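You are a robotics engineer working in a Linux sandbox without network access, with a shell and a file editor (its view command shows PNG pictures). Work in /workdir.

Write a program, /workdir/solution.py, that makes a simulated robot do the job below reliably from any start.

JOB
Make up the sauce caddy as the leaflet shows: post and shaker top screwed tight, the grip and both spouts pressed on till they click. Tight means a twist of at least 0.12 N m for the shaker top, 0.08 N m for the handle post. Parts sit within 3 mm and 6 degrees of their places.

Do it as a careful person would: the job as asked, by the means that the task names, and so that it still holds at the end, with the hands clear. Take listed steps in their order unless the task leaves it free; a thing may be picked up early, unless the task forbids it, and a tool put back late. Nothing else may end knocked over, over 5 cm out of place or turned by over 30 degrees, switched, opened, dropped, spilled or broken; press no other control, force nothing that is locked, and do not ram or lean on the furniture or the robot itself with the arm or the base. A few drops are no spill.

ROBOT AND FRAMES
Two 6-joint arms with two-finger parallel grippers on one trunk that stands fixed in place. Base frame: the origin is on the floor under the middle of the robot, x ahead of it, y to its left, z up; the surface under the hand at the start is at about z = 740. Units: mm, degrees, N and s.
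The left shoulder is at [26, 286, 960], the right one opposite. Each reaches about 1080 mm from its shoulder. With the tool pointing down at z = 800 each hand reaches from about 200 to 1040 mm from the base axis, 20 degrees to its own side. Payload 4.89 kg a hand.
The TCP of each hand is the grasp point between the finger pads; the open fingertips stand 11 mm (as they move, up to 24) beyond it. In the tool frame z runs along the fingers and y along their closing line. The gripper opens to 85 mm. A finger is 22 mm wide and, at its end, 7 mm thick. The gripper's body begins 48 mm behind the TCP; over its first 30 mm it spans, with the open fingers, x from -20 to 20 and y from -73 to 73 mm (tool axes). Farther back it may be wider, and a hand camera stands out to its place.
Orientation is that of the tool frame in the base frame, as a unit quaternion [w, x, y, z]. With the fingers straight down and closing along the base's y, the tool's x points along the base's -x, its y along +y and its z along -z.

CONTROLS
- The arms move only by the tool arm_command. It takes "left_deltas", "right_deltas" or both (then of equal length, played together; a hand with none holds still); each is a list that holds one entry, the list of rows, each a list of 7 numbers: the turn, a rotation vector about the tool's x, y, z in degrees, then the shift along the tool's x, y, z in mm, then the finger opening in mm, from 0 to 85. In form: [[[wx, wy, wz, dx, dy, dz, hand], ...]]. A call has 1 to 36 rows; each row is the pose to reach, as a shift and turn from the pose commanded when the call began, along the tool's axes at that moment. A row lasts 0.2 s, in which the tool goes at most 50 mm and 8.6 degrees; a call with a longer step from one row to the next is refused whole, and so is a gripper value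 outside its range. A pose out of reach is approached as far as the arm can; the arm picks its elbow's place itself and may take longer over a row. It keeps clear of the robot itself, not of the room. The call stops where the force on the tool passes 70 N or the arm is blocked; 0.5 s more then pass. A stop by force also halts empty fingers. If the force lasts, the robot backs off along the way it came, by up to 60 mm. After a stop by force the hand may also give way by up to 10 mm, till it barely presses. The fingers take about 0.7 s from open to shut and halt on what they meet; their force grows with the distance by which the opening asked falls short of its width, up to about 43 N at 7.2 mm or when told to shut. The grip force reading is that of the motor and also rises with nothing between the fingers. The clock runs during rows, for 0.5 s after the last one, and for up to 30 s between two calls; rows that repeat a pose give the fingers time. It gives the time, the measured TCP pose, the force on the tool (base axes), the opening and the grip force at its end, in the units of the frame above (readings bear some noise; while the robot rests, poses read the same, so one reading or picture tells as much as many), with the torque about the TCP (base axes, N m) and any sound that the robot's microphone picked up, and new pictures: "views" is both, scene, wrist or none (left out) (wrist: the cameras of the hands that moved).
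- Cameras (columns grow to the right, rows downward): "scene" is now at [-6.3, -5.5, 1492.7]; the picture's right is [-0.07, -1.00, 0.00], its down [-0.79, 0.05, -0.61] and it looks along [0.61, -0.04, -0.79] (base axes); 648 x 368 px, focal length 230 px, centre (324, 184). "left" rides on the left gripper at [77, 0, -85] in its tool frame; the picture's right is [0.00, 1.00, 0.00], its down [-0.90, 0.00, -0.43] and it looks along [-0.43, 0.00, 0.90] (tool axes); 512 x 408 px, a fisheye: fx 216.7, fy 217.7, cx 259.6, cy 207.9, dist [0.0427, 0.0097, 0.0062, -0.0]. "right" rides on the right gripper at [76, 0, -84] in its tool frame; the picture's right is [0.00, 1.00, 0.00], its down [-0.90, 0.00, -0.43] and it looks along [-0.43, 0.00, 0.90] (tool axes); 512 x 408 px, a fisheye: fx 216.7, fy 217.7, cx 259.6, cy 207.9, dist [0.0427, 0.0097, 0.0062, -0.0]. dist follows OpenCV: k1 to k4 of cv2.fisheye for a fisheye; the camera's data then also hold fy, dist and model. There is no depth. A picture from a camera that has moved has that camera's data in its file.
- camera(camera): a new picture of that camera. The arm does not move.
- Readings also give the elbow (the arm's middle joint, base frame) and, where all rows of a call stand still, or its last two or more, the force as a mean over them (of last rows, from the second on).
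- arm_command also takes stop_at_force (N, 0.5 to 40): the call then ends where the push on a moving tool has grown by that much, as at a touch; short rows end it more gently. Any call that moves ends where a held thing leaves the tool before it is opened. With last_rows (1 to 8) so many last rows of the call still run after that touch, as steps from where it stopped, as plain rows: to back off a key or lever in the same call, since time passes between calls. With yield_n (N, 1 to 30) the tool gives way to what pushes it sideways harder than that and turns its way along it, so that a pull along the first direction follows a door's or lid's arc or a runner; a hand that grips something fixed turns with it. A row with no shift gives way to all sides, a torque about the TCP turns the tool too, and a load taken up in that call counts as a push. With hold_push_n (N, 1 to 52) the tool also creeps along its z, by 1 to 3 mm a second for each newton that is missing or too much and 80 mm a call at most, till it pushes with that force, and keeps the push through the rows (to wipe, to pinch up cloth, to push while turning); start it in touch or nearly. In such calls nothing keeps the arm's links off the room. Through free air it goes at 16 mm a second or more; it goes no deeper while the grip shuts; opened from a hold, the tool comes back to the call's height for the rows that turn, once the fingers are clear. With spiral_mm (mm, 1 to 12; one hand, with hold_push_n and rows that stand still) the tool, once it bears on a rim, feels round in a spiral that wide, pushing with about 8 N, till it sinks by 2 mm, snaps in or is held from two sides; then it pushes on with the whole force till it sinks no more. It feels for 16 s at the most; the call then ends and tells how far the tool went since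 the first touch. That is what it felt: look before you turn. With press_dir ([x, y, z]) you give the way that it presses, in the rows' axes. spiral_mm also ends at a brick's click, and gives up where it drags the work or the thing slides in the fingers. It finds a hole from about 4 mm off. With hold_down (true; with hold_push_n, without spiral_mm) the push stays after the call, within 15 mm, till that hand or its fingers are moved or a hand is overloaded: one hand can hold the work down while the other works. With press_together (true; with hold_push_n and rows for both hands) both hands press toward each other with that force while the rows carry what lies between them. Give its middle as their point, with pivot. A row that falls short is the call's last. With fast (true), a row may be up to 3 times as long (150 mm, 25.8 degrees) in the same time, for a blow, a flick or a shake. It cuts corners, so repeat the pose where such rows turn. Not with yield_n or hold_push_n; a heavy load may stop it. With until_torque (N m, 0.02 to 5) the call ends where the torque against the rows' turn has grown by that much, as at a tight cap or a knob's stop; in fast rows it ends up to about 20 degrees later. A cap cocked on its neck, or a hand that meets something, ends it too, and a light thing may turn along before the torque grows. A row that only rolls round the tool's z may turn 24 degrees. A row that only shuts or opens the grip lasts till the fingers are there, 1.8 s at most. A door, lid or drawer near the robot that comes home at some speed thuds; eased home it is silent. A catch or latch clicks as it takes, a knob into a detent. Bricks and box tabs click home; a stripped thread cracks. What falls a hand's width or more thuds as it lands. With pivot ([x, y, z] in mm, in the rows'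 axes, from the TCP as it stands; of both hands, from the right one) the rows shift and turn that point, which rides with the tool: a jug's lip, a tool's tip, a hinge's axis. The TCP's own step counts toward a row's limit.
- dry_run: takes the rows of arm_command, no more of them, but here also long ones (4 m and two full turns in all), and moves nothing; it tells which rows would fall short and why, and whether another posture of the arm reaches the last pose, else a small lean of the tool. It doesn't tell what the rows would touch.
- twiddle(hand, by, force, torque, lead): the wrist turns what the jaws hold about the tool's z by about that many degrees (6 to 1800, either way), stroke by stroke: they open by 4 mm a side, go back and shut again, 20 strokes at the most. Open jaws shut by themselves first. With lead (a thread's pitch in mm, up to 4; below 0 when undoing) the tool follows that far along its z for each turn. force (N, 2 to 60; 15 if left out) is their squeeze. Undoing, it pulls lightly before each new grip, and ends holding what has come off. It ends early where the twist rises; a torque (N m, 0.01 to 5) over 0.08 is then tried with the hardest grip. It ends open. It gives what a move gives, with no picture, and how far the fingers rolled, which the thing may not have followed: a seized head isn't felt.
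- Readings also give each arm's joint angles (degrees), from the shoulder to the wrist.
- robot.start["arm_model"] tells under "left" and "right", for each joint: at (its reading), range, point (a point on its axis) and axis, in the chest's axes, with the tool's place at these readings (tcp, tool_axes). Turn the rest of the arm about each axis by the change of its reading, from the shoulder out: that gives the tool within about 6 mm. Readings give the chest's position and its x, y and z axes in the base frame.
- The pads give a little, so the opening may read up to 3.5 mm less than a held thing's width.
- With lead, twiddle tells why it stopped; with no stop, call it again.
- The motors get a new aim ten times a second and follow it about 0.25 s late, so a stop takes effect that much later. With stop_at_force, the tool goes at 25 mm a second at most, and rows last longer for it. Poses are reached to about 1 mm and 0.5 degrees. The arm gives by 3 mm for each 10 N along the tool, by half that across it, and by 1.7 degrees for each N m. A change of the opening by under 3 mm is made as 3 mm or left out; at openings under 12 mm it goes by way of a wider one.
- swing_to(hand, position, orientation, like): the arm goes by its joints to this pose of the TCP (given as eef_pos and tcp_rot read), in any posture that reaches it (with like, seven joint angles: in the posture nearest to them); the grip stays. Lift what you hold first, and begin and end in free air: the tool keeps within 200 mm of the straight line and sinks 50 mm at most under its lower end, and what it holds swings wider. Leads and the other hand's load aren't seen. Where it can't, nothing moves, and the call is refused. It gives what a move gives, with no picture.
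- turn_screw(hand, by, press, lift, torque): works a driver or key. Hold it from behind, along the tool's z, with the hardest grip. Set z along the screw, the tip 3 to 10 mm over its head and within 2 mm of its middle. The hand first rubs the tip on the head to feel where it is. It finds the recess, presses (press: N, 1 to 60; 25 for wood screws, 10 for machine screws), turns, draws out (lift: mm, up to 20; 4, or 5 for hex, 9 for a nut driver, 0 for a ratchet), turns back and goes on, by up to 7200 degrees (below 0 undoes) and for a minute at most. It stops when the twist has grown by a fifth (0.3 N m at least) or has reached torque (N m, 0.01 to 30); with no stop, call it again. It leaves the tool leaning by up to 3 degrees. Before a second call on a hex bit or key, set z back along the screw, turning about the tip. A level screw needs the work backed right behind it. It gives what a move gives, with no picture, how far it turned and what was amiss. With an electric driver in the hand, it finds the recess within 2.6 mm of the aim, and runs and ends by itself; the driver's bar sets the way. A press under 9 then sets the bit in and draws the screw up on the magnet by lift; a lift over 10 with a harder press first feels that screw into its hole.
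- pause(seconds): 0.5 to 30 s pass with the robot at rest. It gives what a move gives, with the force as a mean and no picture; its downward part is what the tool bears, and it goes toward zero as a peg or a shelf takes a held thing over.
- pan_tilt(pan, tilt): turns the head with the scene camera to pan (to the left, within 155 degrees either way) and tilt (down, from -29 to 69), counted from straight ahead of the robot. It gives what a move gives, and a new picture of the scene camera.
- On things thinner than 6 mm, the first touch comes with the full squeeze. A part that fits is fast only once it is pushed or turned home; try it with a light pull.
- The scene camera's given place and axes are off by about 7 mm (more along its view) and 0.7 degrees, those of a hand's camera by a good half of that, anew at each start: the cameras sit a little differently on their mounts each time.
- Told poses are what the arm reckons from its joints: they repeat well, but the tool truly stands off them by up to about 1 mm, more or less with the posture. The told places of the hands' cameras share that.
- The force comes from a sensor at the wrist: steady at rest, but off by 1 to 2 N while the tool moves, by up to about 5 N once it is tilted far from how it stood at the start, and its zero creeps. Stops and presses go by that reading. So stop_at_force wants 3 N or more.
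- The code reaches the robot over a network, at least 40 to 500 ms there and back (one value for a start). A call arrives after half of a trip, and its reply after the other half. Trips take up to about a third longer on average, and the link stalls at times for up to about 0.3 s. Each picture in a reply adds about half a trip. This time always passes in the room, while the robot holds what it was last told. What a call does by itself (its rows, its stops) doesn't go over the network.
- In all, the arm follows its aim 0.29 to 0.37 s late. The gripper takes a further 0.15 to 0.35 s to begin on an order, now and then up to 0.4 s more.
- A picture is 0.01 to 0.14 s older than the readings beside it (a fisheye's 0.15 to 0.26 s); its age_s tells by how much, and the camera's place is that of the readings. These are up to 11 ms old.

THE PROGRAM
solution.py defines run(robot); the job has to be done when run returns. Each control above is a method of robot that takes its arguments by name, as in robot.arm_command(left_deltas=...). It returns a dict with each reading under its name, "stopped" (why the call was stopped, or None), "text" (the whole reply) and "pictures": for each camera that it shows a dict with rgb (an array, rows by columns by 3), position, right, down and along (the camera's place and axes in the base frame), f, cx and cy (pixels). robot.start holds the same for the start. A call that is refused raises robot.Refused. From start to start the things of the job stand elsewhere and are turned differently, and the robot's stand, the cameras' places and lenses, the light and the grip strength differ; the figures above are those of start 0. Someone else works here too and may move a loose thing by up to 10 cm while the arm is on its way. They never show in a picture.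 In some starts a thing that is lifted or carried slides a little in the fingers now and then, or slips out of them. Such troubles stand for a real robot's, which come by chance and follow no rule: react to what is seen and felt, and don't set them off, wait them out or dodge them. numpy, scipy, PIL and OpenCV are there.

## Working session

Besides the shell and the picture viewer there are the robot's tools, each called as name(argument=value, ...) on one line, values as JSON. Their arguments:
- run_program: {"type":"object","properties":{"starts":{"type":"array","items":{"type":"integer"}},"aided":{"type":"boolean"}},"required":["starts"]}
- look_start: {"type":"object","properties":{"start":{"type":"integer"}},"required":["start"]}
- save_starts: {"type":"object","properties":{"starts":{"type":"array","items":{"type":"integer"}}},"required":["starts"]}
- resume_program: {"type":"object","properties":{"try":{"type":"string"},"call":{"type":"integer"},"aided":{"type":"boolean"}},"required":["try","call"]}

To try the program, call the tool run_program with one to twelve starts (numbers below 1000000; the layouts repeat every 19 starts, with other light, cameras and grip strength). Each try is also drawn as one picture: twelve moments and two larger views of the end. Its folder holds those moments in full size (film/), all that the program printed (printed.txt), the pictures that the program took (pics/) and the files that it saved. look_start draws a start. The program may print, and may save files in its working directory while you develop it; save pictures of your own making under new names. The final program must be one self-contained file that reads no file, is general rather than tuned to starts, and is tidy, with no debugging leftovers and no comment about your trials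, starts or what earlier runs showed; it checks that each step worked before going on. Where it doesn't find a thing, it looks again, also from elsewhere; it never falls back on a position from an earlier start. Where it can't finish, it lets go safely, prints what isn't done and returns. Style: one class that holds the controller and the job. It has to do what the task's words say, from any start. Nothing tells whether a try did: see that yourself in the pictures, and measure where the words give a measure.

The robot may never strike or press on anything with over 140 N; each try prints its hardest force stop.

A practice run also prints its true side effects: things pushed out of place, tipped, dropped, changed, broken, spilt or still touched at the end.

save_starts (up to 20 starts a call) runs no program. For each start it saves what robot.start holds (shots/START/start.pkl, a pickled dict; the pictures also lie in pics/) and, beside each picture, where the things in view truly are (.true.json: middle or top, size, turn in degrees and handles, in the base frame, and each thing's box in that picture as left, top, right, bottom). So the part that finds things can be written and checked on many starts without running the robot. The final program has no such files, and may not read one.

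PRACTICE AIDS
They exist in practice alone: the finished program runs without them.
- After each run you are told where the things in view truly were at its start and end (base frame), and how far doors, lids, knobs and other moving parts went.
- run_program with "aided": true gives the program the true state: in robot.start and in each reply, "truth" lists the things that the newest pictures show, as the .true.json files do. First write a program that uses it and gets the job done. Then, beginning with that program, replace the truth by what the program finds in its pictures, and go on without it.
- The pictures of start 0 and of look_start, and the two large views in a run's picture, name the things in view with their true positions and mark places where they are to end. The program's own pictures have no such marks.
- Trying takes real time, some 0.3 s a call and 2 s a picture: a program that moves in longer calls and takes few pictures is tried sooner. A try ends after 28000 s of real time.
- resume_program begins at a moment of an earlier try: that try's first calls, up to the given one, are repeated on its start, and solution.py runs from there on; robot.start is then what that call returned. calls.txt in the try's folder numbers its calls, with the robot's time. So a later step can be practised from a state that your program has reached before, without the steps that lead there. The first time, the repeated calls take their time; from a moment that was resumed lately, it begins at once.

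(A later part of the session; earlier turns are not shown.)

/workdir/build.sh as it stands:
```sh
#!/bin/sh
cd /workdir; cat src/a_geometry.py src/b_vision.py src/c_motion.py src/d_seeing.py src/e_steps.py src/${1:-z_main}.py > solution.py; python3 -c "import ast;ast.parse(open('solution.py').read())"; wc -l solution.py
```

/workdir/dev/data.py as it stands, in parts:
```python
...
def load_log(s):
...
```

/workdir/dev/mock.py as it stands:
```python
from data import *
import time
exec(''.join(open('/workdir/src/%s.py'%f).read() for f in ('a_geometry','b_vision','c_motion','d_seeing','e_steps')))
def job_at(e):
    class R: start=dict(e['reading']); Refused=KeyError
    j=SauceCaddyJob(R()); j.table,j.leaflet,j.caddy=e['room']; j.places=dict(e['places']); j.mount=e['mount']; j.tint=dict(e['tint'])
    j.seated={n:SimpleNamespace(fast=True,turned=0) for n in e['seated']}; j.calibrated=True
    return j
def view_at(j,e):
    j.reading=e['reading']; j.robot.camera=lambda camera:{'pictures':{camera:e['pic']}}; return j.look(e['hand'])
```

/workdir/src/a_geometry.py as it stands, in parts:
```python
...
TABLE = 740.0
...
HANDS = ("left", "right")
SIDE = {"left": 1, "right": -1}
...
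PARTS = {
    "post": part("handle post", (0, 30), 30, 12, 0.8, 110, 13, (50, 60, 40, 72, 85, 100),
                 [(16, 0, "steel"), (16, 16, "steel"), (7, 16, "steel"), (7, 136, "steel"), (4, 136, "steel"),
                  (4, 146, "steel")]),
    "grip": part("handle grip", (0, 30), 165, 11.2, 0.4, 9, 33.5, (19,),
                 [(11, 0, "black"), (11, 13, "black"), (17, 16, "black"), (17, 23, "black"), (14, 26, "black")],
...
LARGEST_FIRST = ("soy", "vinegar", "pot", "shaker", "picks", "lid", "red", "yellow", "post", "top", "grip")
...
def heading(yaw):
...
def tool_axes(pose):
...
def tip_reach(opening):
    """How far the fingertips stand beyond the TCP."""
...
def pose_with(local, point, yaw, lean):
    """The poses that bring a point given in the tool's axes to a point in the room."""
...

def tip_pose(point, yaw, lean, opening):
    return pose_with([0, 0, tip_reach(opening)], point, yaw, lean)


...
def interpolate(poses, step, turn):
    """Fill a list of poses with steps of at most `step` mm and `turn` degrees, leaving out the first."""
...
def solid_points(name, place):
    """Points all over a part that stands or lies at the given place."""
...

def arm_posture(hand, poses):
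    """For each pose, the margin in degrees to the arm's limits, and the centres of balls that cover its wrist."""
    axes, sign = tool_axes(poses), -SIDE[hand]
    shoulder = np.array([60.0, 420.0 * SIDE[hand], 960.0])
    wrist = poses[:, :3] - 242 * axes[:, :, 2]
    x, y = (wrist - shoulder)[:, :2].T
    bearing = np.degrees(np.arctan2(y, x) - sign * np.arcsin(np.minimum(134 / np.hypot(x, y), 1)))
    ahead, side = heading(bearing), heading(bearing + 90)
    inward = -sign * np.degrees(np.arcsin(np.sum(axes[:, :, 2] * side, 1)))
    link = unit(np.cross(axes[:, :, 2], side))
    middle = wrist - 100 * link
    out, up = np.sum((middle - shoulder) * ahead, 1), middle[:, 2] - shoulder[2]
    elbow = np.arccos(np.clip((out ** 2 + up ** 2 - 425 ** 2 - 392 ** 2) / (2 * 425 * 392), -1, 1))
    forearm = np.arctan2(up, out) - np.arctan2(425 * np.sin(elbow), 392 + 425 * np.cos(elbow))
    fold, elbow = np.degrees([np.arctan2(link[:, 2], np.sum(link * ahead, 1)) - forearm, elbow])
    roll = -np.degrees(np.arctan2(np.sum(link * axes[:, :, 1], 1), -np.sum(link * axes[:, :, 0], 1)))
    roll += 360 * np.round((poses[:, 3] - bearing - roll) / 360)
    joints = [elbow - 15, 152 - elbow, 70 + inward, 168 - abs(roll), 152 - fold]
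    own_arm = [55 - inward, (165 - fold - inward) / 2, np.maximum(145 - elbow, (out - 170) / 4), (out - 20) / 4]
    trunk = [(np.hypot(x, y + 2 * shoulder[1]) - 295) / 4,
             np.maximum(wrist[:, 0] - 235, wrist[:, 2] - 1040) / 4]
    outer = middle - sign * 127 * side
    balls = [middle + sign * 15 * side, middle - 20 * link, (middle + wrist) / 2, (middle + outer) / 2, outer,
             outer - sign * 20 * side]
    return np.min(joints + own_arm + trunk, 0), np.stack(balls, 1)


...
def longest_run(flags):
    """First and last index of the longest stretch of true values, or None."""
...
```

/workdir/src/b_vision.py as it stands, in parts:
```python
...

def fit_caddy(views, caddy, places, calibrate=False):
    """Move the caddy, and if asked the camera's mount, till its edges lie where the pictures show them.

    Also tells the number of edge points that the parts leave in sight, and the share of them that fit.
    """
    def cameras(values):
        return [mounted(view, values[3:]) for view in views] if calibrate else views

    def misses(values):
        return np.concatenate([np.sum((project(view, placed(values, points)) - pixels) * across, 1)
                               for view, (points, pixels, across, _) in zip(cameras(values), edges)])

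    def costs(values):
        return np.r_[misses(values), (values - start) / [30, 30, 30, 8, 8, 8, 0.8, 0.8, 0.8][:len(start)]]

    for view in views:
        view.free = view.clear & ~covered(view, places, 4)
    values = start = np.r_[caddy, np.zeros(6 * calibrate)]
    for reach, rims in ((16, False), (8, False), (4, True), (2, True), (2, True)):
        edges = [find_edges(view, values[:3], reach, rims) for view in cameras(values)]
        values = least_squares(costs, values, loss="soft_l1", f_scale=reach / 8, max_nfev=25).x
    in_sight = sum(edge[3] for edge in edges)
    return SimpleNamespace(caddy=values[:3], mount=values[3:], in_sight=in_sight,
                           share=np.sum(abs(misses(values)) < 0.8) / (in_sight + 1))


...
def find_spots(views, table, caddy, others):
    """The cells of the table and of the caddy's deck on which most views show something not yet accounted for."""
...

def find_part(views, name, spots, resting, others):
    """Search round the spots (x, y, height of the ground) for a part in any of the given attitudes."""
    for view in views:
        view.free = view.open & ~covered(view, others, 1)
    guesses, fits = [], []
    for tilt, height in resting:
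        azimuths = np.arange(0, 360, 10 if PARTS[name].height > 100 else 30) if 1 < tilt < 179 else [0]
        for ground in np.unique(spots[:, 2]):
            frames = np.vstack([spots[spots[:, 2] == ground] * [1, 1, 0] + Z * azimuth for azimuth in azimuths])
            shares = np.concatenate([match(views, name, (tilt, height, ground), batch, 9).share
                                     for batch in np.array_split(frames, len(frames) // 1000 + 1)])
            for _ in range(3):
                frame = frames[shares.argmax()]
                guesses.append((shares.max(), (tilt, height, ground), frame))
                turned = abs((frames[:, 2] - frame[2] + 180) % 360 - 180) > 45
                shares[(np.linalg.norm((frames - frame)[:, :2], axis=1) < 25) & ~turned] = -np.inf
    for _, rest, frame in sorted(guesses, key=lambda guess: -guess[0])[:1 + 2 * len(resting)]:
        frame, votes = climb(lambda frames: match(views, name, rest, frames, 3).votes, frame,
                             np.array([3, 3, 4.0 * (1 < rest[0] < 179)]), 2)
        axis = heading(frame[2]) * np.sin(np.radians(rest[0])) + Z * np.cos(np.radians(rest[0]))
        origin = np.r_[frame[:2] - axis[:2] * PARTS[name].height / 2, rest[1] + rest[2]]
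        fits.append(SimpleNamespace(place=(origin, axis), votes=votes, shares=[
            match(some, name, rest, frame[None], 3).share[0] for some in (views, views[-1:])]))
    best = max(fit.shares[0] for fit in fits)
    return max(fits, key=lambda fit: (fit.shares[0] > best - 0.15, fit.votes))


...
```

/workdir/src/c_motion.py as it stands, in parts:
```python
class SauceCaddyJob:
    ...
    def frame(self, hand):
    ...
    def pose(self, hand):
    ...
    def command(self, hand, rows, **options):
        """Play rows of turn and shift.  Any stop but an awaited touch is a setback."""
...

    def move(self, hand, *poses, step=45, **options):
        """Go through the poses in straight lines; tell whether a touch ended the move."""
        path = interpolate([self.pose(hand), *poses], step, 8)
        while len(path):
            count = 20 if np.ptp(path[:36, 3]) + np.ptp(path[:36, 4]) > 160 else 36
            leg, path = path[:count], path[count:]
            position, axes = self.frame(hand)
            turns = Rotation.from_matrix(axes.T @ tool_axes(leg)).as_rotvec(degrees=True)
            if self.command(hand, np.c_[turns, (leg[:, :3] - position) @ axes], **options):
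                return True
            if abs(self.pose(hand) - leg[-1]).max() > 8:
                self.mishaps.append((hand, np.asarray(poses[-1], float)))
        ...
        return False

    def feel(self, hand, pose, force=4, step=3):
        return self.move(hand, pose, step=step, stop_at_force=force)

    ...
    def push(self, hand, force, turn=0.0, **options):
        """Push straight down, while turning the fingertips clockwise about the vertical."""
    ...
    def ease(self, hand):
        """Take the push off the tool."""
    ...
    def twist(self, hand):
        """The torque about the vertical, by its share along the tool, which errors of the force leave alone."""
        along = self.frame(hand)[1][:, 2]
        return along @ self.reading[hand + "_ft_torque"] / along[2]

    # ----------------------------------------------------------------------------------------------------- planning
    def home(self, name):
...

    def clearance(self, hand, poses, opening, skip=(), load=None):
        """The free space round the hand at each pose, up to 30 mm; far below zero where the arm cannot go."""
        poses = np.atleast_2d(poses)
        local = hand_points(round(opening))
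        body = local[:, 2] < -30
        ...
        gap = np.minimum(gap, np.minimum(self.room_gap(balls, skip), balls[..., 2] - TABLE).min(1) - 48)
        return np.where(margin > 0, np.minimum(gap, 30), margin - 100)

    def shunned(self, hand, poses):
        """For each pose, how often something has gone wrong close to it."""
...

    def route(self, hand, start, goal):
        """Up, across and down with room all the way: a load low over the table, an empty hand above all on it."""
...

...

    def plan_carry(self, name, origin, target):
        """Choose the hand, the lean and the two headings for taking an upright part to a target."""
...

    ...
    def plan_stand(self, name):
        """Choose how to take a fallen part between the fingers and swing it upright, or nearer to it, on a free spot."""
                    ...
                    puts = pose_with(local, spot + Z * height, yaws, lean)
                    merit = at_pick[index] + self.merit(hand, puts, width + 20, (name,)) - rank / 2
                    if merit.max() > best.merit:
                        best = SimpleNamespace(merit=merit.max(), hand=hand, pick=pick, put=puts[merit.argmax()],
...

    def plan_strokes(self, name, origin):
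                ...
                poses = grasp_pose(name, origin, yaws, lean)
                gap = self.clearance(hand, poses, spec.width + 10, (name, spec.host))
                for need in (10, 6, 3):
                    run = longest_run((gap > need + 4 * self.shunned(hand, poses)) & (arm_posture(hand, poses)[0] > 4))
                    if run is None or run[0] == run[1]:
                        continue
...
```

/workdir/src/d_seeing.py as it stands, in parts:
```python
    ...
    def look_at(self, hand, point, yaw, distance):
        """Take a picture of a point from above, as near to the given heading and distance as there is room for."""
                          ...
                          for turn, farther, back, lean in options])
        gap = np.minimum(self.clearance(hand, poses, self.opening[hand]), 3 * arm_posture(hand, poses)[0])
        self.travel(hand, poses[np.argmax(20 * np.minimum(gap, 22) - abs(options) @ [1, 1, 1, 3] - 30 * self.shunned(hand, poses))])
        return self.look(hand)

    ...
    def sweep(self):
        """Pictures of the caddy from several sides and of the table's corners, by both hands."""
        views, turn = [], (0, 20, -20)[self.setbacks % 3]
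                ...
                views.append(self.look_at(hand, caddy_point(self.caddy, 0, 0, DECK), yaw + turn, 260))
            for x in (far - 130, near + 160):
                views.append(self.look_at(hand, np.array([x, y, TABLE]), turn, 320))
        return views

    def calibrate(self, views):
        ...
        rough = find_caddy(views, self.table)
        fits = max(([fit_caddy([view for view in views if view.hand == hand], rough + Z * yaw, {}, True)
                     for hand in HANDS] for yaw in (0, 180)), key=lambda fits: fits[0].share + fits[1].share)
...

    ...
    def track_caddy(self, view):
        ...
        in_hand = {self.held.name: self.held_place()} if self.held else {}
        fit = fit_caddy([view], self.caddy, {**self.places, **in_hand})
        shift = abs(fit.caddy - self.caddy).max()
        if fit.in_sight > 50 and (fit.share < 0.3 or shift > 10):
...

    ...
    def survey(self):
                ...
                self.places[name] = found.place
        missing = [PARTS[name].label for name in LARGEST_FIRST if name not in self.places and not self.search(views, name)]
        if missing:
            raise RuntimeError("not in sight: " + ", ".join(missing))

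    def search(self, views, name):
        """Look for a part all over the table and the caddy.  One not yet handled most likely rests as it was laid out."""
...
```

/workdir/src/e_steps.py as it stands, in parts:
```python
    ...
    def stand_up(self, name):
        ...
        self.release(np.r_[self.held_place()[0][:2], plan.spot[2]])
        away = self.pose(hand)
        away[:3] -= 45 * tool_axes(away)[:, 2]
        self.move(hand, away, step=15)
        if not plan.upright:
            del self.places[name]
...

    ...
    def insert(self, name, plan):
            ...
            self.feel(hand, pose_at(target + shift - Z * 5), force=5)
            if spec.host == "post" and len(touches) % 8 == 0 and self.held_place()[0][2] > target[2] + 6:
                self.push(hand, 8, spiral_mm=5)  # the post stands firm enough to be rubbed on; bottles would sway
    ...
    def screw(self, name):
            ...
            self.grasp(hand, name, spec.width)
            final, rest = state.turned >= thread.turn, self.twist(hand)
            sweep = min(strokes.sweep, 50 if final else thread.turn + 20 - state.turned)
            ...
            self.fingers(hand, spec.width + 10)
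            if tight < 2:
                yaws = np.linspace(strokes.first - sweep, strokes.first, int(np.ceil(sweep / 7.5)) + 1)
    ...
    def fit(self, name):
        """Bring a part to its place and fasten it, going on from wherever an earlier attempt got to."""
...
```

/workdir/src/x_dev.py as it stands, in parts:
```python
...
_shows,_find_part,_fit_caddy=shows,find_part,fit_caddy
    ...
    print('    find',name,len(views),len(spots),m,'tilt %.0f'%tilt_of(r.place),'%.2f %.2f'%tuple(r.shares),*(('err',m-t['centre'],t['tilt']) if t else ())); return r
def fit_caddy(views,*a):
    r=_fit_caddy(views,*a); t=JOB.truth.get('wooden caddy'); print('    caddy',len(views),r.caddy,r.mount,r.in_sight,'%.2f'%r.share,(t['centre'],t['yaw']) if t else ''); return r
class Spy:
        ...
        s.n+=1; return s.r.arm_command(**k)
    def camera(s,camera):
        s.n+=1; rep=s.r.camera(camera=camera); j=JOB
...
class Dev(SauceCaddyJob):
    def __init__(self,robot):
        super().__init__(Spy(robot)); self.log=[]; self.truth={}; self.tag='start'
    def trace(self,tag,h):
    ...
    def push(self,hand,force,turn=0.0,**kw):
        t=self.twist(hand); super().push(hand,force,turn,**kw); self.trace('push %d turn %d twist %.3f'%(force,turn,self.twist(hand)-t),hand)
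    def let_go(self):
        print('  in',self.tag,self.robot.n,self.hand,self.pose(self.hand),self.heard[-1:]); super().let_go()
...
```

```bash
cd /workdir && cat > dev/ed.py <<'E'
def sub(p,a,b):
    p='/workdir/src/'+p+'.py'; s=open(p).read(); assert s.count(a)==1,(p,s.count(a),a); open(p,'w').write(s.replace(a,b))
def block(p,start,end,new):
    p='/workdir/src/'+p+'.py'; s=open(p).read(); assert s.count(start)==1,(p,start); i=s.index(start); j=s.index(end,i+len(start)) if end else len(s); open(p,'w').write(s[:i]+new+s[j:])
E
cd dev && python3 - <<'E'
from ed import *
sub('c_motion','''        """The torque about the vertical, by its share along the tool, which errors of the force leave alone."""
        along = self.frame(hand)[1][:, 2]
        return along @ self.reading[hand + "_ft_torque"] / along[2]
''','''        """The torque about the vertical through the fingertips.  Its zero depends on the pose."""
        lever = self.frame(hand)[1][:, 2] * tip_reach(self.reading[hand + "_gripper_width"]) / 1000
        return self.reading[hand + "_ft_torque"][2] - np.cross(lever, self.reading[hand + "_contact_force"])[2]
''')
block('e_steps','''            final, rest = state.turned >= thread.turn, self.twist(hand)''','''            if tight < 2:''','''            final = state.turned >= thread.turn
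            sweep = min(strokes.sweep, 50 if final else thread.turn + 20 - state.turned)
            self.push(hand, thread.final_push * (1 + slack / 30) if final else thread.push, sweep)
            state.turned, twist = state.turned + sweep, self.twist(hand)
            self.ease(hand)
            self.fingers(hand, spec.width + 10)
            if final:
                reached = twist - self.twist(hand) > thread.twist
                tight, slack = tight + reached, slack + (not reached)
''')
sub('a_geometry','''             np.maximum(wrist[:, 0] - 235, wrist[:, 2] - 1040) / 4]
''','''             np.maximum(wrist[:, 0] - 235, wrist[:, 2] - 1040) / 4]
    other_hand = [(np.linalg.norm(point[:, :2] - parked(-SIDE[hand])[:2], axis=1) - 230) / 4 for point in (wrist, poses)]
''')
sub('a_geometry','np.min(joints + own_arm + trunk, 0)','np.min(joints + own_arm + trunk + other_hand, 0)')
sub('a_geometry','''def arm_posture(hand, poses):''','''def parked(side):
    return np.array([400, 500 * side, 1020, 0, 0.0])


def arm_posture(hand, poses):''')
block('c_motion','''    def clearance(self, hand, poses, opening, skip=(), load=None):''','''        poses = np.atleast_2d(poses)''','''    def clearance(self, hand, poses, opening, skip=(), load=None, slack=0):
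        """The free space round the hand at each pose, up to 30 mm; below zero over `slack` beyond the arm's limits."""
''')
sub('c_motion','''        return np.where(margin > 0, np.minimum(gap, 30), margin - 100)''','''        return np.minimum(np.minimum(gap, 30), 3 * (margin + slack))''')
block('c_motion','''    def move(self, hand, *poses, step=45, **options):''','''    def feel(''','''    def rows_for(self, hand, path):
        position, axes = self.frame(hand)
        turns = Rotation.from_matrix(axes.T @ tool_axes(path)).as_rotvec(degrees=True)
        return np.c_[turns, (path[:, :3] - position) @ axes]

    def move(self, hand, *poses, step=45, **options):
        """Go through the poses in straight lines; tell whether a touch ended the move."""
        path = interpolate([self.pose(hand), *poses], step, 8)
        while len(path):
            count = 20 if np.ptp(path[:36, 3]) + np.ptp(path[:36, 4]) > 160 else 36
            leg, path = path[:count], path[count:]
            if self.command(hand, self.rows_for(hand, leg), **options):
                return True
            if abs(self.pose(hand) - leg[-1]).max() > 8:
                self.mishaps.append((hand, np.asarray(poses[-1], float)))
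                raise RuntimeError("the %s hand fell short" % hand)
        return False

    def in_reach(self, hand, poses):
        """Ask the robot whether the arm can follow the way through the poses."""
        rows = self.rows_for(hand, interpolate([self.pose(hand), *poses], 120, 25))
        rows = np.c_[rows, np.full(len(rows), self.opening[hand])].tolist()
        return "fall short" not in self.robot.dry_run(**{hand + "_deltas": [rows]})["text"]

''')
block('c_motion','''    def route(self, hand, start, goal):''','''    def plan_carry(''','''    def route(self, hand, goal):
        """Up, across and down with room all the way: a load low over the table, an empty hand above all on it."""
        start, opening, load, high = self.pose(hand), self.opening[hand], None, TABLE + 160
        if self.held and self.held.hand == hand:
            opening, load, high = self.held.width, solid_points(self.held.name, self.held.place), TABLE
        low, narrow = min(start[2], goal[2]), []
        first = max(low, high) if np.linalg.norm((goal - start)[:2]) > 30 else low
        for height in np.r_[np.arange(first, 1141, 20), np.arange(first - 20, low - 20, -20)]:
            for back in (0, 70, 140):
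                corners = np.array([start, start, goal, goal])
                corners[:, 2] = np.maximum(corners[:, 2], height)
                corners[1:3, 0] = np.minimum(corners[1:3, 0], max(start[0], goal[0]) - back)
                way = [*(corners if back else corners[[0, 3]]), goal]
                path = interpolate([start, start, *way], 15, 8)
                gaps = self.clearance(hand, path, opening, load=load, slack=6)
                gaps[np.linalg.norm((path - start)[:, :3], axis=1) < 60] += max(4 - gaps[0], 0)
                if gaps.min() >= 18 and self.in_reach(hand, way):
                    return way
                if 0 < gaps.min() < 18:
                    narrow.append((np.sum(np.maximum(18 - gaps, 0) ** 3) ** (1 / 3) + len(narrow) / 10, way))
        for _, way in sorted(narrow, key=lambda entry: entry[0])[:12]:
            if self.in_reach(hand, way):
                return way
        self.mishaps.append((hand, goal))
        raise RuntimeError("no free way for the %s hand" % hand)

    def travel(self, hand, goal):
        """Bring a hand over to a pose, with the other one out of its way."""
        self.park(HANDS[hand == "left"])
        self.move(hand, *self.route(hand, goal))

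    def park(self, hand):
        if np.linalg.norm(self.pose(hand) - parked(SIDE[hand])) > 20:
            self.move(hand, *self.route(hand, parked(SIDE[hand])))

''')
sub('c_motion','''                    merit = at_pick[index] + self.merit(hand, puts, width + 20, (name,)) - rank / 2
''','''                    at_put = [self.merit(hand, poses, width + 20, (name,)) for poses in (puts, drawn_back(puts, 45))]
                    merit = at_pick[index] + np.minimum(*at_put) - rank / 2
''')
sub('a_geometry','''def tip_pose(''','''def drawn_back(poses, distance):
    """The poses moved back along the tool."""
    return pose_with([0, 0, distance], poses[..., :3], poses[..., 3], poses[..., 4])


def tip_pose(''')
sub('e_steps','''        away = self.pose(hand)
        away[:3] -= 45 * tool_axes(away)[:, 2]
        self.move(hand, away, step=15)
''','''        self.move(hand, drawn_back(self.pose(hand), 45), step=15)
''')
sub('c_motion','''                gap = self.clearance(hand, poses, spec.width + 10, (name, spec.host))
                for need in (10, 6, 3):
                    run = longest_run((gap > need + 4 * self.shunned(hand, poses)) & (arm_posture(hand, poses)[0] > 4))
''','''                gap = self.clearance(hand, poses, spec.width + 10, (name, spec.host), slack=-2)
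                for need in (10, 6, 3):
                    run = longest_run(gap > need + 4 * self.shunned(hand, poses))
''')
sub('d_seeing','''        gap = np.minimum(self.clearance(hand, poses, self.opening[hand]), 3 * arm_posture(hand, poses)[0])
        self.travel(hand, poses[np.argmax(20 * np.minimum(gap, 22) - abs(options) @ [1, 1, 1, 3] - 30 * self.shunned(hand, poses))])
''','''        room = np.minimum(self.clearance(hand, poses, self.opening[hand]), 22)
        self.travel(hand, poses[np.argmax(20 * room - abs(options) @ [1, 1, 1, 3] - 30 * self.shunned(hand, poses))])
''')
sub('d_seeing','''        """Pictures of the caddy from several sides and of the table's corners, by both hands."""''','''        """Pictures of the caddy and of the table's ends from several sides, by both hands."""''')
sub('d_seeing','''            for x in (far - 130, near + 160):
                views.append(self.look_at(hand, np.array([x, y, TABLE]), turn, 320))
''','''            views.append(self.look_at(hand, np.array([near + 200, y - 60 * SIDE[hand], TABLE]), 80 * SIDE[hand] + turn, 330))
            for x in (far - 130, near + 160):
                views.append(self.look_at(hand, np.array([x, y, TABLE]), turn, 320))
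''')
sub('d_seeing','''        missing = [PARTS[name].label for name in LARGEST_FIRST if name not in self.places and not self.search(views, name)]
        if missing:
            raise RuntimeError("not in sight: " + ", ".join(missing))
''','''        missing = [name for name in LARGEST_FIRST if name not in self.places and not self.search(views, name)]
        if missing:
            for spot in thickest(find_spots(views, self.table, self.caddy, self.places), len(missing) + 1):
                views += [self.look_at(HANDS[int(spot[1] < 0)], spot - 30 * heading(yaw), yaw, 250) for yaw in (-50, 50)]
            missing = [name for name in missing if not self.search(views, name)]
        if missing:
            raise RuntimeError("not in sight: " + ", ".join(PARTS[name].label for name in missing))
''')
sub('b_vision','''def find_part(''','''def thickest(spots, count):
    """The middles of the largest clusters of spots."""
    middles = []
    while len(spots) and len(middles) < count:
        distances = np.linalg.norm(spots[:, None] - spots, axis=2)
        index = np.sum(distances < 20, 1).argmax()
        middles.append(spots[index])
        spots = spots[distances[index] > 80]
    return middles


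def find_part(''')
sub('b_vision','def fit_caddy(views, caddy, places, calibrate=False):','def fit_caddy(views, caddy, places, far=True, calibrate=False):')
sub('b_vision','''    Also tells the number of edge points that the parts leave in sight, and the share of them that fit.
''','''    `far` starts with a wide search.  Also tells the number of edge points that the parts leave in sight, and the share
    of them that fit.
''')
sub('b_vision','in ((16, False), (8, False), (4, True), (2, True), (2, True)):','in [(16, False), (8, False)] * far + [(4, True), (2, True), (2, True)]:')
sub('d_seeing','rough + Z * yaw, {}, True)','rough + Z * yaw, {}, calibrate=True)')
sub('d_seeing','''        fit = fit_caddy([view], self.caddy, {**self.places, **in_hand})
''','''        fit = max((fit_caddy([view], self.caddy, {**self.places, **in_hand}, far) for far in (False, True)),
                  key=lambda fit: fit.share)
''')
sub('e_steps','len(touches) % 8 == 0 and','len(touches) % 8 == 7 and')
sub('x_dev','''def fit_caddy(views,*a):
    r=_fit_caddy(views,*a)''','''def fit_caddy(views,*a,**k):
    r=_fit_caddy(views,*a,**k)''')
sub('x_dev','''    def camera(s,camera):''','''    def dry_run(s,**k):
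        s.n+=1; rep=s.r.dry_run(**k)
        if 'fall short' in rep['text']: print('  dry',JOB.tag,rep['text'][:150])
        return rep
    def camera(s,camera):''')
sub('x_dev','''        t=self.twist(hand); super().push(hand,force,turn,**kw); self.trace('push %d turn %d twist %.3f'%(force,turn,self.twist(hand)-t),hand)
''','''        super().push(hand,force,turn,**kw); self.trace('push %d turn %d'%(force,turn),hand); self.tw=self.twist(hand) if turn else None
    def fingers(self,hand,opening):
        r=super().fingers(hand,opening)
        if self.tw is not None: print('    twist %.3f'%(self.tw-self.twist(hand))); self.tw=None
        return r
''')
sub('x_dev',"self.tag='start'","self.tag='start'; self.tw=None")
E
sed -i "s/turn \\\\d+ twist/twist/" tight.py; cd ..; ./build.sh x_dev; cd dev; python3 - <<'E'
from mock import *
L=load_log('031_start10'); j=job_at(L[31]); print(j.plan_carry('red',j.places['red'][0],j.home('red')))
L=load_log('031_start8'); j=job_at(L[35]); t=time.time(); print(j.plan_stand('post'),time.time()-t); j.places['post']=(np.array([484.3,16.5,770]),Z); j.opening['left']=26
j.pose=lambda h:np.array([494.2,-42,829.6,-79.6,-79.2]); j.in_reach=lambda *a:True
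print(np.array(j.route('left',parked(1))))
E
```

```text
1423 solution.py
namespace(merit=np.float64(26.86292680478146), hand='right', lean=-12, pick_yaw=np.float64(0.0), put_yaw=np.float64(-30.0))
namespace(merit=np.float64(28.591622339979203), hand='left', pick=array([344.57,  64.05, 768.16,  50.  ,  25.  ]), put=array([419.61, 212.82, 795.75, -60.  , -69.29]), width=np.float64(14.0), spot=array([412., 226., 740.]), upright=np.True_) 1.704003095626831
[[ 494.2  -42.   880.   -79.6  -79.2]
 [ 354.2  -42.   880.   -79.6  -79.2]
 [ 354.2  500.  1020.     0.     0. ]
 [ 400.   500.  1020.     0.     0. ]
 [ 400.   500.  1020.     0.     0. ]]
```

```bash
cd /workdir && sed -i 's|np.maximum(18 - gaps, 0) \*\* 3) \*\* (1 / 3)|np.maximum(18 - gaps, 0) ** 6) ** (1 / 6)|' src/c_motion.py && ./build.sh x_dev
```

```text
1423 solution.py
```

run_program(starts=[8,10,14,15,16,17,18,7,19,20,21,22], aided=true)

```text
start 8: the program ran to its end; ended at 991 s after 640 calls; force stops 0; side effects: none; picture: runs/032_start8/film.png
truly, at the start (base frame, mm): wooden caddy middle [515.0, 19.0, 761.0], turned 174.0 degrees; soy bottle middle [367.0, -341.0, 794.0], turned -60.0 degrees; vinegar bottle middle [630.0, -293.0, 799.0], turned -113.0 degrees; chilli pot middle [332.0, 167.0, 766.0], turned -17.0 degrees; pepper shaker middle [449.0, -154.0, 776.0], turned -11.0 degrees; toothpick holder middle [396.0, 295.0, 776.0], turned 145.0 degrees; chilli pot lid middle [522.0, -129.0, 754.0], turned 176.0 degrees; handle post middle [333.0, 52.0, 751.0], turned 157.0 degrees; handle grip middle [438.0, 161.0, 753.0], turned -53.0 degrees; red spout middle [392.0, -145.0, 756.0], turned -73.0 degrees; yellow spout middle [550.0, 137.0, 756.0], turned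 -82.0 degrees; shaker top middle [538.0, 263.0, 749.0], turned -150.0 degrees; caddy leaflet middle [716.0, 45.0, 883.0], turned -90.0 degrees; clay lid middle [545.0, -463.0, 754.0], turned -90.0 degrees; tea strainer middle [545.0, -550.0, 765.0], turned -90.0 degrees; door lever middle [826.0, 511.0, 1021.0], turned to -0.0 degrees (shut 0.0, open 40.0)
truly, at the end (base frame, mm): wooden caddy middle [515.0, 17.0, 761.0], turned 174.0 degrees; soy bottle middle [579.0, -20.0, 804.0], turned -150.0 degrees; vinegar bottle middle [444.0, -5.0, 809.0], turned 156.0 degrees; chilli pot middle [586.0, 39.0, 776.0], turned -77.0 degrees; pepper shaker middle [519.0, 46.0, 786.0], turned 101.0 degrees; toothpick holder middle [450.0, 54.0, 786.0], turned 145.0 degrees; chilli pot lid middle [586.0, 38.0, 809.0], turned 160.0 degrees; handle post middle [511.0, -13.0, 843.0], turned -140.0 degrees; handle grip middle [511.0, -13.0, 918.0], turned -142.0 degrees; red spout middle [579.0, -20.0, 865.0], turned -23.0 degrees; yellow spout middle [444.0, -5.0, 875.0], turned -168.0 degrees; shaker top middle [519.0, 46.0, 823.0], turned -119.0 degrees; tea strainer middle [545.0, -550.0, 765.0], turned -90.0 degrees; tea tray middle [360.0, -605.0, 747.0], turned 0.0 degrees; clay lid middle [545.0, -463.0, 754.0], turned -90.0 degrees; clay cup middle [545.0, -636.0, 765.0], turned -90.0 degrees
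truly, parts that move: door lever turns from 0 (shut) to 40 (open) degrees: -0 at the start, -0 to -0 on the way, -0 at the end
Setback: no room to stand up the soy bottle.
  in stand soy 197 right [ 536.1  -12.1 1056.2   -0.1   -0.3] ['snap']
Setback: the chilli pot is not where it was.
  in fetch pot 393 right [333.2 163.8 822.6  90.1  11.8] ['snap']
The caddy is made up.
cpu 58 pecks {'soy': 6, 'red': 4}

start 10: the program ran to its end; ended at 1087 s after 682 calls; force stops 0; side effects: none; picture: runs/032_start10/film.png
truly, at the start (base frame, mm): wooden caddy middle [436.0, -39.0, 761.0], turned 98.0 degrees; soy bottle middle [402.0, -253.0, 794.0], turned 100.0 degrees; vinegar bottle middle [602.0, -254.0, 799.0], turned -49.0 degrees; chilli pot middle [378.0, 220.0, 766.0], turned 169.0 degrees; pepper shaker middle [565.0, 78.0, 776.0], turned -64.0 degrees; toothpick holder middle [573.0, 147.0, 776.0], turned -30.0 degrees; chilli pot lid middle [718.0, -341.0, 754.0], turned 131.0 degrees; handle post middle [504.0, -247.0, 751.0], turned -103.0 degrees; handle grip middle [333.0, -203.0, 753.0], turned 71.0 degrees; red spout middle [360.0, -409.0, 756.0], turned 172.0 degrees; yellow spout middle [480.0, 178.0, 756.0], turned -82.0 degrees; shaker top middle [479.0, 245.0, 749.0], turned 87.0 degrees; caddy leaflet middle [692.0, 18.0, 883.0], turned -90.0 degrees; clay lid middle [545.0, -513.0, 754.0], turned -90.0 degrees; tea strainer middle [545.0, -600.0, 765.0], turned -90.0 degrees; light switch rocker middle [786.0, 100.0, 1243.0], turned to 7.0 degrees (shut -7.0, open 7.0)
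truly, at the end (base frame, mm): wooden caddy middle [435.0, -39.0, 761.0], turned 98.0 degrees; soy bottle middle [414.0, -112.0, 804.0], turned -36.0 degrees; vinegar bottle middle [396.0, 23.0, 809.0], turned 175.0 degrees; chilli pot middle [474.0, -102.0, 776.0], turned 97.0 degrees; pepper shaker middle [464.0, -36.0, 786.0], turned -161.0 degrees; toothpick holder middle [455.0, 32.0, 786.0], turned -148.0 degrees; chilli pot lid middle [473.0, -102.0, 809.0], turned 41.0 degrees; handle post middle [405.0, -44.0, 843.0], turned -135.0 degrees; handle grip middle [405.0, -44.0, 918.0], turned 153.0 degrees; red spout middle [414.0, -112.0, 865.0], turned 96.0 degrees; yellow spout middle [396.0, 23.0, 875.0], turned 144.0 degrees; shaker top middle [464.0, -36.0, 823.0], turned 27.0 degrees; tea strainer middle [545.0, -600.0, 765.0], turned -90.0 degrees; clay lid middle [545.0, -513.0, 754.0], turned -90.0 degrees; tea tray middle [360.0, -655.0, 747.0], turned 0.0 degrees; clay cup middle [545.0, -686.0, 765.0], turned -90.0 degrees
truly, parts that move: light switch rocker turns from -7 (shut) to 7 (open) degrees: 7 at the start, 7 to 7 on the way, 7 at the end; door lever turns from 0 (shut) to 40 (open) degrees: -0 at the start, -0 to -0 on the way, -0 at the end
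1, 12, 13 (row 10: joint 6 at its end (1 is at the shoulder); short by 7.0 mm and 121.0 degrees; another posture 
  dry aim picks left hand would fall short: row 11, 12, 13, 14, 15 (row 11: joint 6 at its end (1 is at the shoulder); short by 6.0 mm and 122.0 degrees; another post
Setback: no free way for the left hand.
  in aim picks 382 left [574.2 146.1 827.4  90.2   0.1] []
  dry aim top left hand would fall short: row 9, 10 (row 9: joint 6 at its end (1 is at the shoulder); short by 2.0 mm and 88.0 degrees; another posture of the arm 
  dry aim top left hand would fall short: row 10, 11, 12 (row 10: joint 6 at its end (1 is at the shoulder); short by 2.0 mm and 85.0 degrees; another posture of th
  dry aim top left hand would fall short: row 11, 12, 13, 14 (row 11: joint 6 at its end (1 is at the shoulder); short by 1.0 mm and 80.0 degrees; another posture o
  dry aim top left hand would fall short: row 9, 10 (row 9: joint 6 at its end (1 is at the shoulder); short by 1.0 mm and 89.0 degrees; another posture of the arm 
  dry aim top left hand would fall short: row 10, 11, 12 (row 10: joint 6 at its end (1 is at the shoulder); short by 2.0 mm and 85.0 degrees; another posture of th
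  dry aim top left hand would fall short: row 11, 12, 13, 14 (row 11: joint 6 at its end (1 is at the shoulder); short by 1.0 mm and 80.0 degrees; another posture o
  dry aim top left hand would fall short: row 10, 11, 12 (row 10: joint 6 at its end (1 is at the shoulder); short by 1.0 mm and 89.0 degrees; another posture of th
  dry aim top left hand would fall short: row 11, 12, 13, 14 (row 11: joint 6 at its end (1 is at the shoulder); short by 2.0 mm and 85.0 degrees; another posture o
  dry aim top left hand would fall short: row 12, 13, 14, 15, 16 (row 12: joint 6 at its end (1 is at the shoulder); short by 1.0 mm and 80.0 degrees; another postu
  dry aim top left hand would fall short: row 10, 11, 12 (row 10: joint 6 at its end (1 is at the shoulder); short by 1.0 mm and 89.0 degrees; another posture of th
  dry aim top left hand would fall short: row 11, 12, 13, 14 (row 11: joint 6 at its end (1 is at the shoulder); short by 2.0 mm and 85.0 degrees; another posture o
  dry aim top left hand would fall short: row 12, 13, 14, 15, 16 (row 12: joint 6 at its end (1 is at the shoulder); short by 1.0 mm and 80.0 degrees; another postu
Setback: no free way for the left hand.
  in aim top 489 left [ 466.3  -31.5  873.2 -120.1   11.8] []
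The caddy is made up.
cpu 48 pecks {}

start 14: the program ran to its end; ended at 800 s after 511 calls; force stops 0; side effects: none; picture: runs/032_start14/film.png
truly, at the start (base frame, mm): wooden caddy middle [697.0, -89.0, 761.0], turned -95.0 degrees; soy bottle middle [574.0, -289.0, 794.0], turned 92.0 degrees; vinegar bottle middle [890.0, -311.0, 799.0], turned 106.0 degrees; chilli pot middle [654.0, 94.0, 766.0], turned 162.0 degrees; pepper shaker middle [513.0, 75.0, 776.0], turned -87.0 degrees; toothpick holder middle [546.0, 132.0, 776.0], turned 27.0 degrees; chilli pot lid middle [571.0, -365.0, 754.0], turned 166.0 degrees; handle post middle [736.0, -258.0, 751.0], turned 1.0 degrees; handle grip middle [697.0, -354.0, 753.0], turned 7.0 degrees; red spout middle [511.0, -178.0, 756.0], turned -164.0 degrees; yellow spout middle [580.0, -57.0, 756.0], turned 169.0 degrees; shaker top middle [587.0, 224.0, 749.0], turned 99.0 degrees; clay lid middle [695.0, -513.0, 754.0], turned -90.0 degrees; caddy leaflet middle [866.0, -5.0, 883.0], turned -90.0 degrees; light switch rocker middle [935.0, 100.0, 1243.0], turned to 7.0 degrees (shut -7.0, open 7.0); tea strainer middle [695.0, -600.0, 765.0], turned -90.0 degrees
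truly, at the end (base frame, mm): wooden caddy middle [697.0, -89.0, 761.0], turned -96.0 degrees; soy bottle middle [733.0, -25.0, 804.0], turned 47.0 degrees; vinegar bottle middle [719.0, -160.0, 809.0], turned 137.0 degrees; chilli pot middle [672.0, -19.0, 776.0], turned 28.0 degrees; pepper shaker middle [668.0, -86.0, 786.0], turned -11.0 degrees; toothpick holder middle [660.0, -155.0, 786.0], turned -33.0 degrees; chilli pot lid middle [673.0, -18.0, 809.0], turned 76.0 degrees; handle post middle [726.0, -92.0, 843.0], turned -166.0 degrees; handle grip middle [726.0, -92.0, 918.0], turned -82.0 degrees; red spout middle [733.0, -25.0, 865.0], turned 151.0 degrees; yellow spout middle [719.0, -160.0, 875.0], turned 126.0 degrees; shaker top middle [668.0, -86.0, 823.0], turned -4.0 degrees; tea tray middle [510.0, -655.0, 747.0], turned 0.0 degrees; tea strainer middle [695.0, -600.0, 765.0], turned -90.0 degrees; clay lid middle [695.0, -513.0, 754.0], turned -90.0 degrees; clay cup middle [695.0, -686.0, 765.0], turned -90.0 degrees
truly, parts that move: light switch rocker turns from -7 (shut) to 7 (open) degrees: 7 at the start, 7 to 7 on the way, 7 at the end; door lever turns from 0 (shut) to 40 (open) degrees: -0 at the start, -0 to -0 on the way, -0 at the end
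The caddy is made up.
cpu 40 pecks {'yellow': 3}

start 15: the program ran to its end; ended at 1086 s after 634 calls; force stops 0; side effects: none; picture: runs/032_start15/film.png
truly, at the start (base frame, mm): wooden caddy middle [687.0, -67.0, 761.0], turned -2.0 degrees; soy bottle middle [773.0, -281.0, 794.0], turned 154.0 degrees; vinegar bottle middle [688.0, -327.0, 799.0], turned -4.0 degrees; chilli pot middle [770.0, 67.0, 766.0], turned -139.0 degrees; pepper shaker middle [782.0, 212.0, 776.0], turned -85.0 degrees; toothpick holder middle [659.0, 118.0, 776.0], turned -42.0 degrees; chilli pot lid middle [779.0, -186.0, 754.0], turned 45.0 degrees; handle post middle [603.0, -196.0, 751.0], turned 171.0 degrees; handle grip middle [628.0, 50.0, 753.0], turned -86.0 degrees; red spout middle [540.0, -116.0, 756.0], turned -135.0 degrees; yellow spout middle [547.0, 46.0, 756.0], turned -22.0 degrees; shaker top middle [699.0, 188.0, 749.0], turned 155.0 degrees; clay lid middle [745.0, -513.0, 754.0], turned -90.0 degrees; tea strainer middle [745.0, -600.0, 765.0], turned -90.0 degrees; tea tray middle [560.0, -655.0, 747.0], turned 0.0 degrees; clay cup middle [745.0, -686.0, 765.0], turned -90.0 degrees
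truly, at the end (base frame, mm): wooden caddy middle [687.0, -66.0, 761.0], turned -3.0 degrees; soy bottle middle [621.0, -34.0, 804.0], turned 64.0 degrees; vinegar bottle middle [757.0, -40.0, 809.0], turned -94.0 degrees; chilli pot middle [617.0, -92.0, 776.0], turned 11.0 degrees; pepper shaker middle [685.0, -97.0, 786.0], turned 0.0 degrees; toothpick holder middle [752.0, -99.0, 786.0], turned -13.0 degrees; chilli pot lid middle [616.0, -93.0, 809.0], turned 14.0 degrees; handle post middle [688.0, -36.0, 843.0], turned -30.0 degrees; handle grip middle [688.0, -36.0, 918.0], turned 178.0 degrees; red spout middle [621.0, -34.0, 865.0], turned -85.0 degrees; yellow spout middle [757.0, -40.0, 875.0], turned -111.0 degrees; shaker top middle [685.0, -97.0, 823.0], turned 59.0 degrees; tea tray middle [560.0, -655.0, 747.0], turned 0.0 degrees; tea strainer middle [745.0, -600.0, 765.0], turned -90.0 degrees; clay lid middle [745.0, -513.0, 754.0], turned -90.0 degrees
truly, parts that move: light switch rocker turns from -7 (shut) to 7 (open) degrees: 7 at the start, 7 to 7 on the way, 7 at the end; door lever turns from 0 (shut) to 40 (open) degrees: -0 at the start, -0 to -0 on the way, -0 at the end
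  dry aim top left hand would fall short: row 11, 12, 13, 14, 15, 16 (row 11: joint 6 at its end (1 is at the shoulder); short by 12.0 mm and 124.0 degrees; another
  dry aim top left hand would fall short: row 12, 13, 14, 15, 16, 17 (row 12: joint 6 at its end (1 is at the shoulder); short by 12.0 mm and 124.0 degrees; another
  dry aim top left hand would fall short: row 12, 13, 14, 15, 16, 17 (row 12: joint 6 at its end (1 is at the shoulder); short by 12.0 mm and 124.0 degrees; another
  dry aim top left hand would fall short: row 11, 12, 13, 14, 15, 16 (row 11: joint 6 at its end (1 is at the shoulder); short by 12.0 mm and 124.0 degrees; another
  dry aim top left hand would fall short: row 11, 12, 13, 14, 15, 16 (row 11: joint 6 at its end (1 is at the shoulder); short by 12.0 mm and 124.0 degrees; another
  dry aim top left hand would fall short: row 10, 11, 12, 13 (row 10: joint 6 at its end (1 is at the shoulder); short by 12.0 mm and 120.0 degrees; another posture
  dry aim top left hand would fall short: row 11, 12, 13, 14, 15 (row 11: joint 6 at its end (1 is at the shoulder); short by 12.0 mm and 122.0 degrees; another pos
  dry aim top left hand would fall short: row 11, 12, 13, 14, 15 (row 11: joint 6 at its end (1 is at the shoulder); short by 12.0 mm and 122.0 degrees; another pos
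  dry aim top left hand would fall short: row 12, 13, 14, 15, 16, 17 (row 12: joint 6 at its end (1 is at the shoulder); short by 12.0 mm and 124.0 degrees; another
  dry aim top left hand would fall short: row 12, 13, 14, 15, 16, 17 (row 12: joint 6 at its end (1 is at the shoulder); short by 12.0 mm and 124.0 degrees; another
  dry aim top left hand would fall short: row 11, 12, 13, 14, 15 (row 11: joint 6 at its end (1 is at the shoulder); short by 12.0 mm and 122.0 degrees; another pos
  dry aim top left hand would fall short: row 10, 11, 12, 13, 14 (row 10: joint 6 at its end (1 is at the shoulder); short by 11.0 mm and 120.0 degrees; another pos
Setback: no free way for the left hand.
  in aim top 417 left [700.8 187.6 787.3  90.    0.1] []
The caddy is made up.
cpu 37 pecks {'pot': 3, 'top': 5}

start 16: the program ran to its end; ended at 829 s after 527 calls; force stops 0; side effects: none; picture: runs/032_start16/film.png
truly, at the start (base frame, mm): wooden caddy middle [687.0, -75.0, 761.0], turned -90.0 degrees; soy bottle middle [665.0, -254.0, 794.0], turned -48.0 degrees; vinegar bottle middle [783.0, -292.0, 799.0], turned -4.0 degrees; chilli pot middle [512.0, 62.0, 766.0], turned 92.0 degrees; pepper shaker middle [698.0, 109.0, 776.0], turned -89.0 degrees; toothpick holder middle [590.0, 89.0, 776.0], turned 100.0 degrees; chilli pot lid middle [866.0, -302.0, 754.0], turned 73.0 degrees; handle post middle [687.0, -383.0, 751.0], turned 34.0 degrees; handle grip middle [595.0, -391.0, 753.0], turned -95.0 degrees; red spout middle [515.0, -194.0, 756.0], turned 166.0 degrees; yellow spout middle [526.0, -136.0, 756.0], turned -53.0 degrees; shaker top middle [548.0, 161.0, 749.0], turned -84.0 degrees; caddy leaflet middle [852.0, -29.0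, 883.0], turned -88.0 degrees; clay lid middle [695.0, -513.0, 754.0], turned -90.0 degrees; tea strainer middle [695.0, -600.0, 765.0], turned -90.0 degrees; light switch rocker middle [936.0, 100.0, 1243.0], turned to 7.0 degrees (shut -7.0, open 7.0)
truly, at the end (base frame, mm): wooden caddy middle [687.0, -75.0, 761.0], turned -90.0 degrees; soy bottle middle [717.0, -8.0, 804.0], turned -93.0 degrees; vinegar bottle middle [718.0, -143.0, 809.0], turned -139.0 degrees; chilli pot middle [657.0, -7.0, 776.0], turned -8.0 degrees; pepper shaker middle [658.0, -74.0, 786.0], turned -57.0 degrees; toothpick holder middle [657.0, -143.0, 786.0], turned 39.0 degrees; chilli pot lid middle [657.0, -7.0, 809.0], turned 12.0 degrees; handle post middle [717.0, -75.0, 843.0], turned 146.0 degrees; handle grip middle [717.0, -75.0, 918.0], turned 174.0 degrees; red spout middle [717.0, -8.0, 865.0], turned 90.0 degrees; yellow spout middle [718.0, -143.0, 875.0], turned 172.0 degrees; shaker top middle [658.0, -74.0, 823.0], turned -96.0 degrees; tea tray middle [510.0, -655.0, 747.0], turned 0.0 degrees; tea strainer middle [695.0, -600.0, 765.0], turned -90.0 degrees; clay lid middle [695.0, -513.0, 754.0], turned -90.0 degrees; clay cup middle [695.0, -686.0, 765.0], turned -90.0 degrees
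truly, parts that move: light switch rocker turns from -7 (shut) to 7 (open) degrees: 7 at the start, 7 to 7 on the way, 7 at the end; door lever turns from 0 (shut) to 40 (open) degrees: -0 at the start, -0 to -0 on the way, -0 at the end
The caddy is made up.
cpu 35 pecks {'grip': 4, 'red': 4, 'pot': 4, 'lid': 3}

start 17: the program ran to its end; ended at 1210 s after 726 calls; force stops 0; side effects: none; picture: runs/032_start17/film.png
truly, at the start (base frame, mm): wooden caddy middle [641.0, -78.0, 761.0], turned 3.0 degrees; soy bottle middle [533.0, 51.0, 794.0], turned -166.0 degrees; vinegar bottle middle [880.0, -123.0, 799.0], turned 163.0 degrees; chilli pot middle [576.0, 235.0, 766.0], turned -162.0 degrees; pepper shaker middle [684.0, 345.0, 776.0], turned -41.0 degrees; toothpick holder middle [567.0, 298.0, 776.0], turned 97.0 degrees; chilli pot lid middle [765.0, -230.0, 754.0], turned -108.0 degrees; handle post middle [489.0, -223.0, 746.0], turned -60.0 degrees; handle grip middle [656.0, 233.0, 753.0], turned -5.0 degrees; red spout middle [663.0, -223.0, 756.0], turned 73.0 degrees; yellow spout middle [500.0, 312.0, 756.0], turned 133.0 degrees; shaker top middle [576.0, 402.0, 749.0], turned -78.0 degrees; clay lid middle [695.0, -363.0, 754.0], turned -90.0 degrees; tea strainer middle [695.0, -450.0, 765.0], turned -90.0 degrees; caddy leaflet middle [861.0, 157.0, 883.0], turned -90.0 degrees; clay cup middle [695.0, -536.0, 765.0], turned -90.0 degrees
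truly, at the end (base frame, mm): wooden caddy middle [643.0, -78.0, 761.0], turned 2.0 degrees; soy bottle middle [575.0, -50.0, 804.0], turned 103.0 degrees; vinegar bottle middle [710.0, -46.0, 809.0], turned 133.0 degrees; chilli pot middle [576.0, -111.0, 776.0], turned 12.0 degrees; pepper shaker middle [645.0, -109.0, 786.0], turned 157.0 degrees; toothpick holder middle [712.0, -104.0, 786.0], turned 96.0 degrees; chilli pot lid middle [575.0, -110.0, 809.0], turned -138.0 degrees; handle post middle [642.0, -48.0, 843.0], turned 178.0 degrees; handle grip middle [642.0, -48.0, 918.0], turned -56.0 degrees; red spout middle [575.0, -50.0, 865.0], turned -17.0 degrees; yellow spout middle [710.0, -46.0, 875.0], turned -178.0 degrees; shaker top middle [645.0, -109.0, 823.0], turned -149.0 degrees; tea tray middle [510.0, -505.0, 747.0], turned 0.0 degrees; tea strainer middle [695.0, -450.0, 765.0], turned -90.0 degrees; clay cup middle [695.0, -536.0, 765.0], turned -90.0 degrees; clay lid middle [695.0, -363.0, 754.0], turned -90.0 degrees
truly, parts that move: door lever turns from 0 (shut) to 40 (open) degrees: -0 at the start, -0 to -0 on the way, -0 at the end
Setback: the handle post is not where it was.
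  in stand post 57 right [ 512.5 -211.3  875.6   30.3   -0.1] []
Setback: the handle post is not where it was.
  in stand post 104 right [ 513.4 -209.6  875.4   29.7    0.1] []
  dry aim pot left hand would fall short: row 10, 11, 12 (row 10: joint 6 at its end (1 is at the shoulder); short by 10.0 mm and 87.0 degrees; another posture of t
  dry aim pot left hand would fall short: row 11, 12, 13, 14 (row 11: joint 6 at its end (1 is at the shoulder); short by 10.0 mm and 83.0 degrees; another posture 
  dry aim pot left hand would fall short: row 10, 11, 12 (row 10: joint 6 at its end (1 is at the shoulder); short by 10.0 mm and 87.0 degrees; another posture of t
  dry aim pot left hand would fall short: row 11, 12, 13, 14 (row 11: joint 6 at its end (1 is at the shoulder); short by 10.0 mm and 83.0 degrees; another posture 
  dry aim pot left hand would fall short: row 10, 11, 12 (row 10: joint 6 at its end (1 is at the shoulder); short by 10.0 mm and 87.0 degrees; another posture of t
  dry aim pot left hand would fall short: row 11, 12, 13, 14 (row 11: joint 6 at its end (1 is at the shoulder); short by 10.0 mm and 83.0 degrees; another posture 
  dry aim pot left hand would fall short: row 10, 11, 12 (row 10: joint 6 at its end (1 is at the shoulder); short by 10.0 mm and 87.0 degrees; another posture of t
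  dry aim pot left hand would fall short: row 11, 12, 13, 14 (row 11: joint 6 at its end (1 is at the shoulder); short by 10.0 mm and 83.0 degrees; another posture 
  dry aim pot left hand would fall short: row 10, 11, 12 (row 10: joint 6 at its end (1 is at the shoulder); short by 10.0 mm and 87.0 degrees; another posture of t
  dry aim pot left hand would fall short: row 10, 11, 12 (row 10: joint 6 at its end (1 is at the shoulder); short by 10.0 mm and 87.0 degrees; another posture of t
  dry aim pot left hand would fall short: row 11, 12, 13, 14 (row 11: joint 6 at its end (1 is at the shoulder); short by 10.0 mm and 83.0 degrees; another posture 
  dry aim pot left hand would fall short: row 11, 12, 13, 14 (row 11: joint 6 at its end (1 is at the shoulder); short by 10.0 mm and 83.0 degrees; another posture 
Setback: no free way for the left hand.
  in aim pot 470 left [ 576.9  234.6  814.7 -135.3   -0. ] ['snap']
The caddy is made up.
cpu 49 pecks {'post': 8, 'grip': 5, 'red': 4, 'yellow': 4}

start 18: the program ran to its end; ended at 905 s after 546 calls; force stops 0; side effects: none; picture: runs/032_start18/film.png
truly, at the start (base frame, mm): wooden caddy middle [716.0, -11.0, 761.0], turned -98.0 degrees; soy bottle middle [940.0, -321.0, 794.0], turned 145.0 degrees; vinegar bottle middle [704.0, -207.0, 799.0], turned -77.0 degrees; chilli pot middle [667.0, 206.0, 766.0], turned 18.0 degrees; pepper shaker middle [777.0, 148.0, 776.0], turned 80.0 degrees; toothpick holder middle [541.0, 183.0, 776.0], turned 29.0 degrees; chilli pot lid middle [651.0, -279.0, 754.0], turned 3.0 degrees; handle post middle [859.0, -201.0, 751.0], turned 168.0 degrees; handle grip middle [567.0, -187.0, 753.0], turned -72.0 degrees; red spout middle [598.0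, -71.0, 756.0], turned 70.0 degrees; yellow spout middle [786.0, 205.0, 756.0], turned 58.0 degrees; shaker top middle [567.0, -8.0, 749.0], turned -58.0 degrees; caddy leaflet middle [915.0, 74.0, 883.0], turned -90.0 degrees; light switch rocker middle [986.0, 150.0, 1243.0], turned to 7.0 degrees (shut -7.0, open 7.0)
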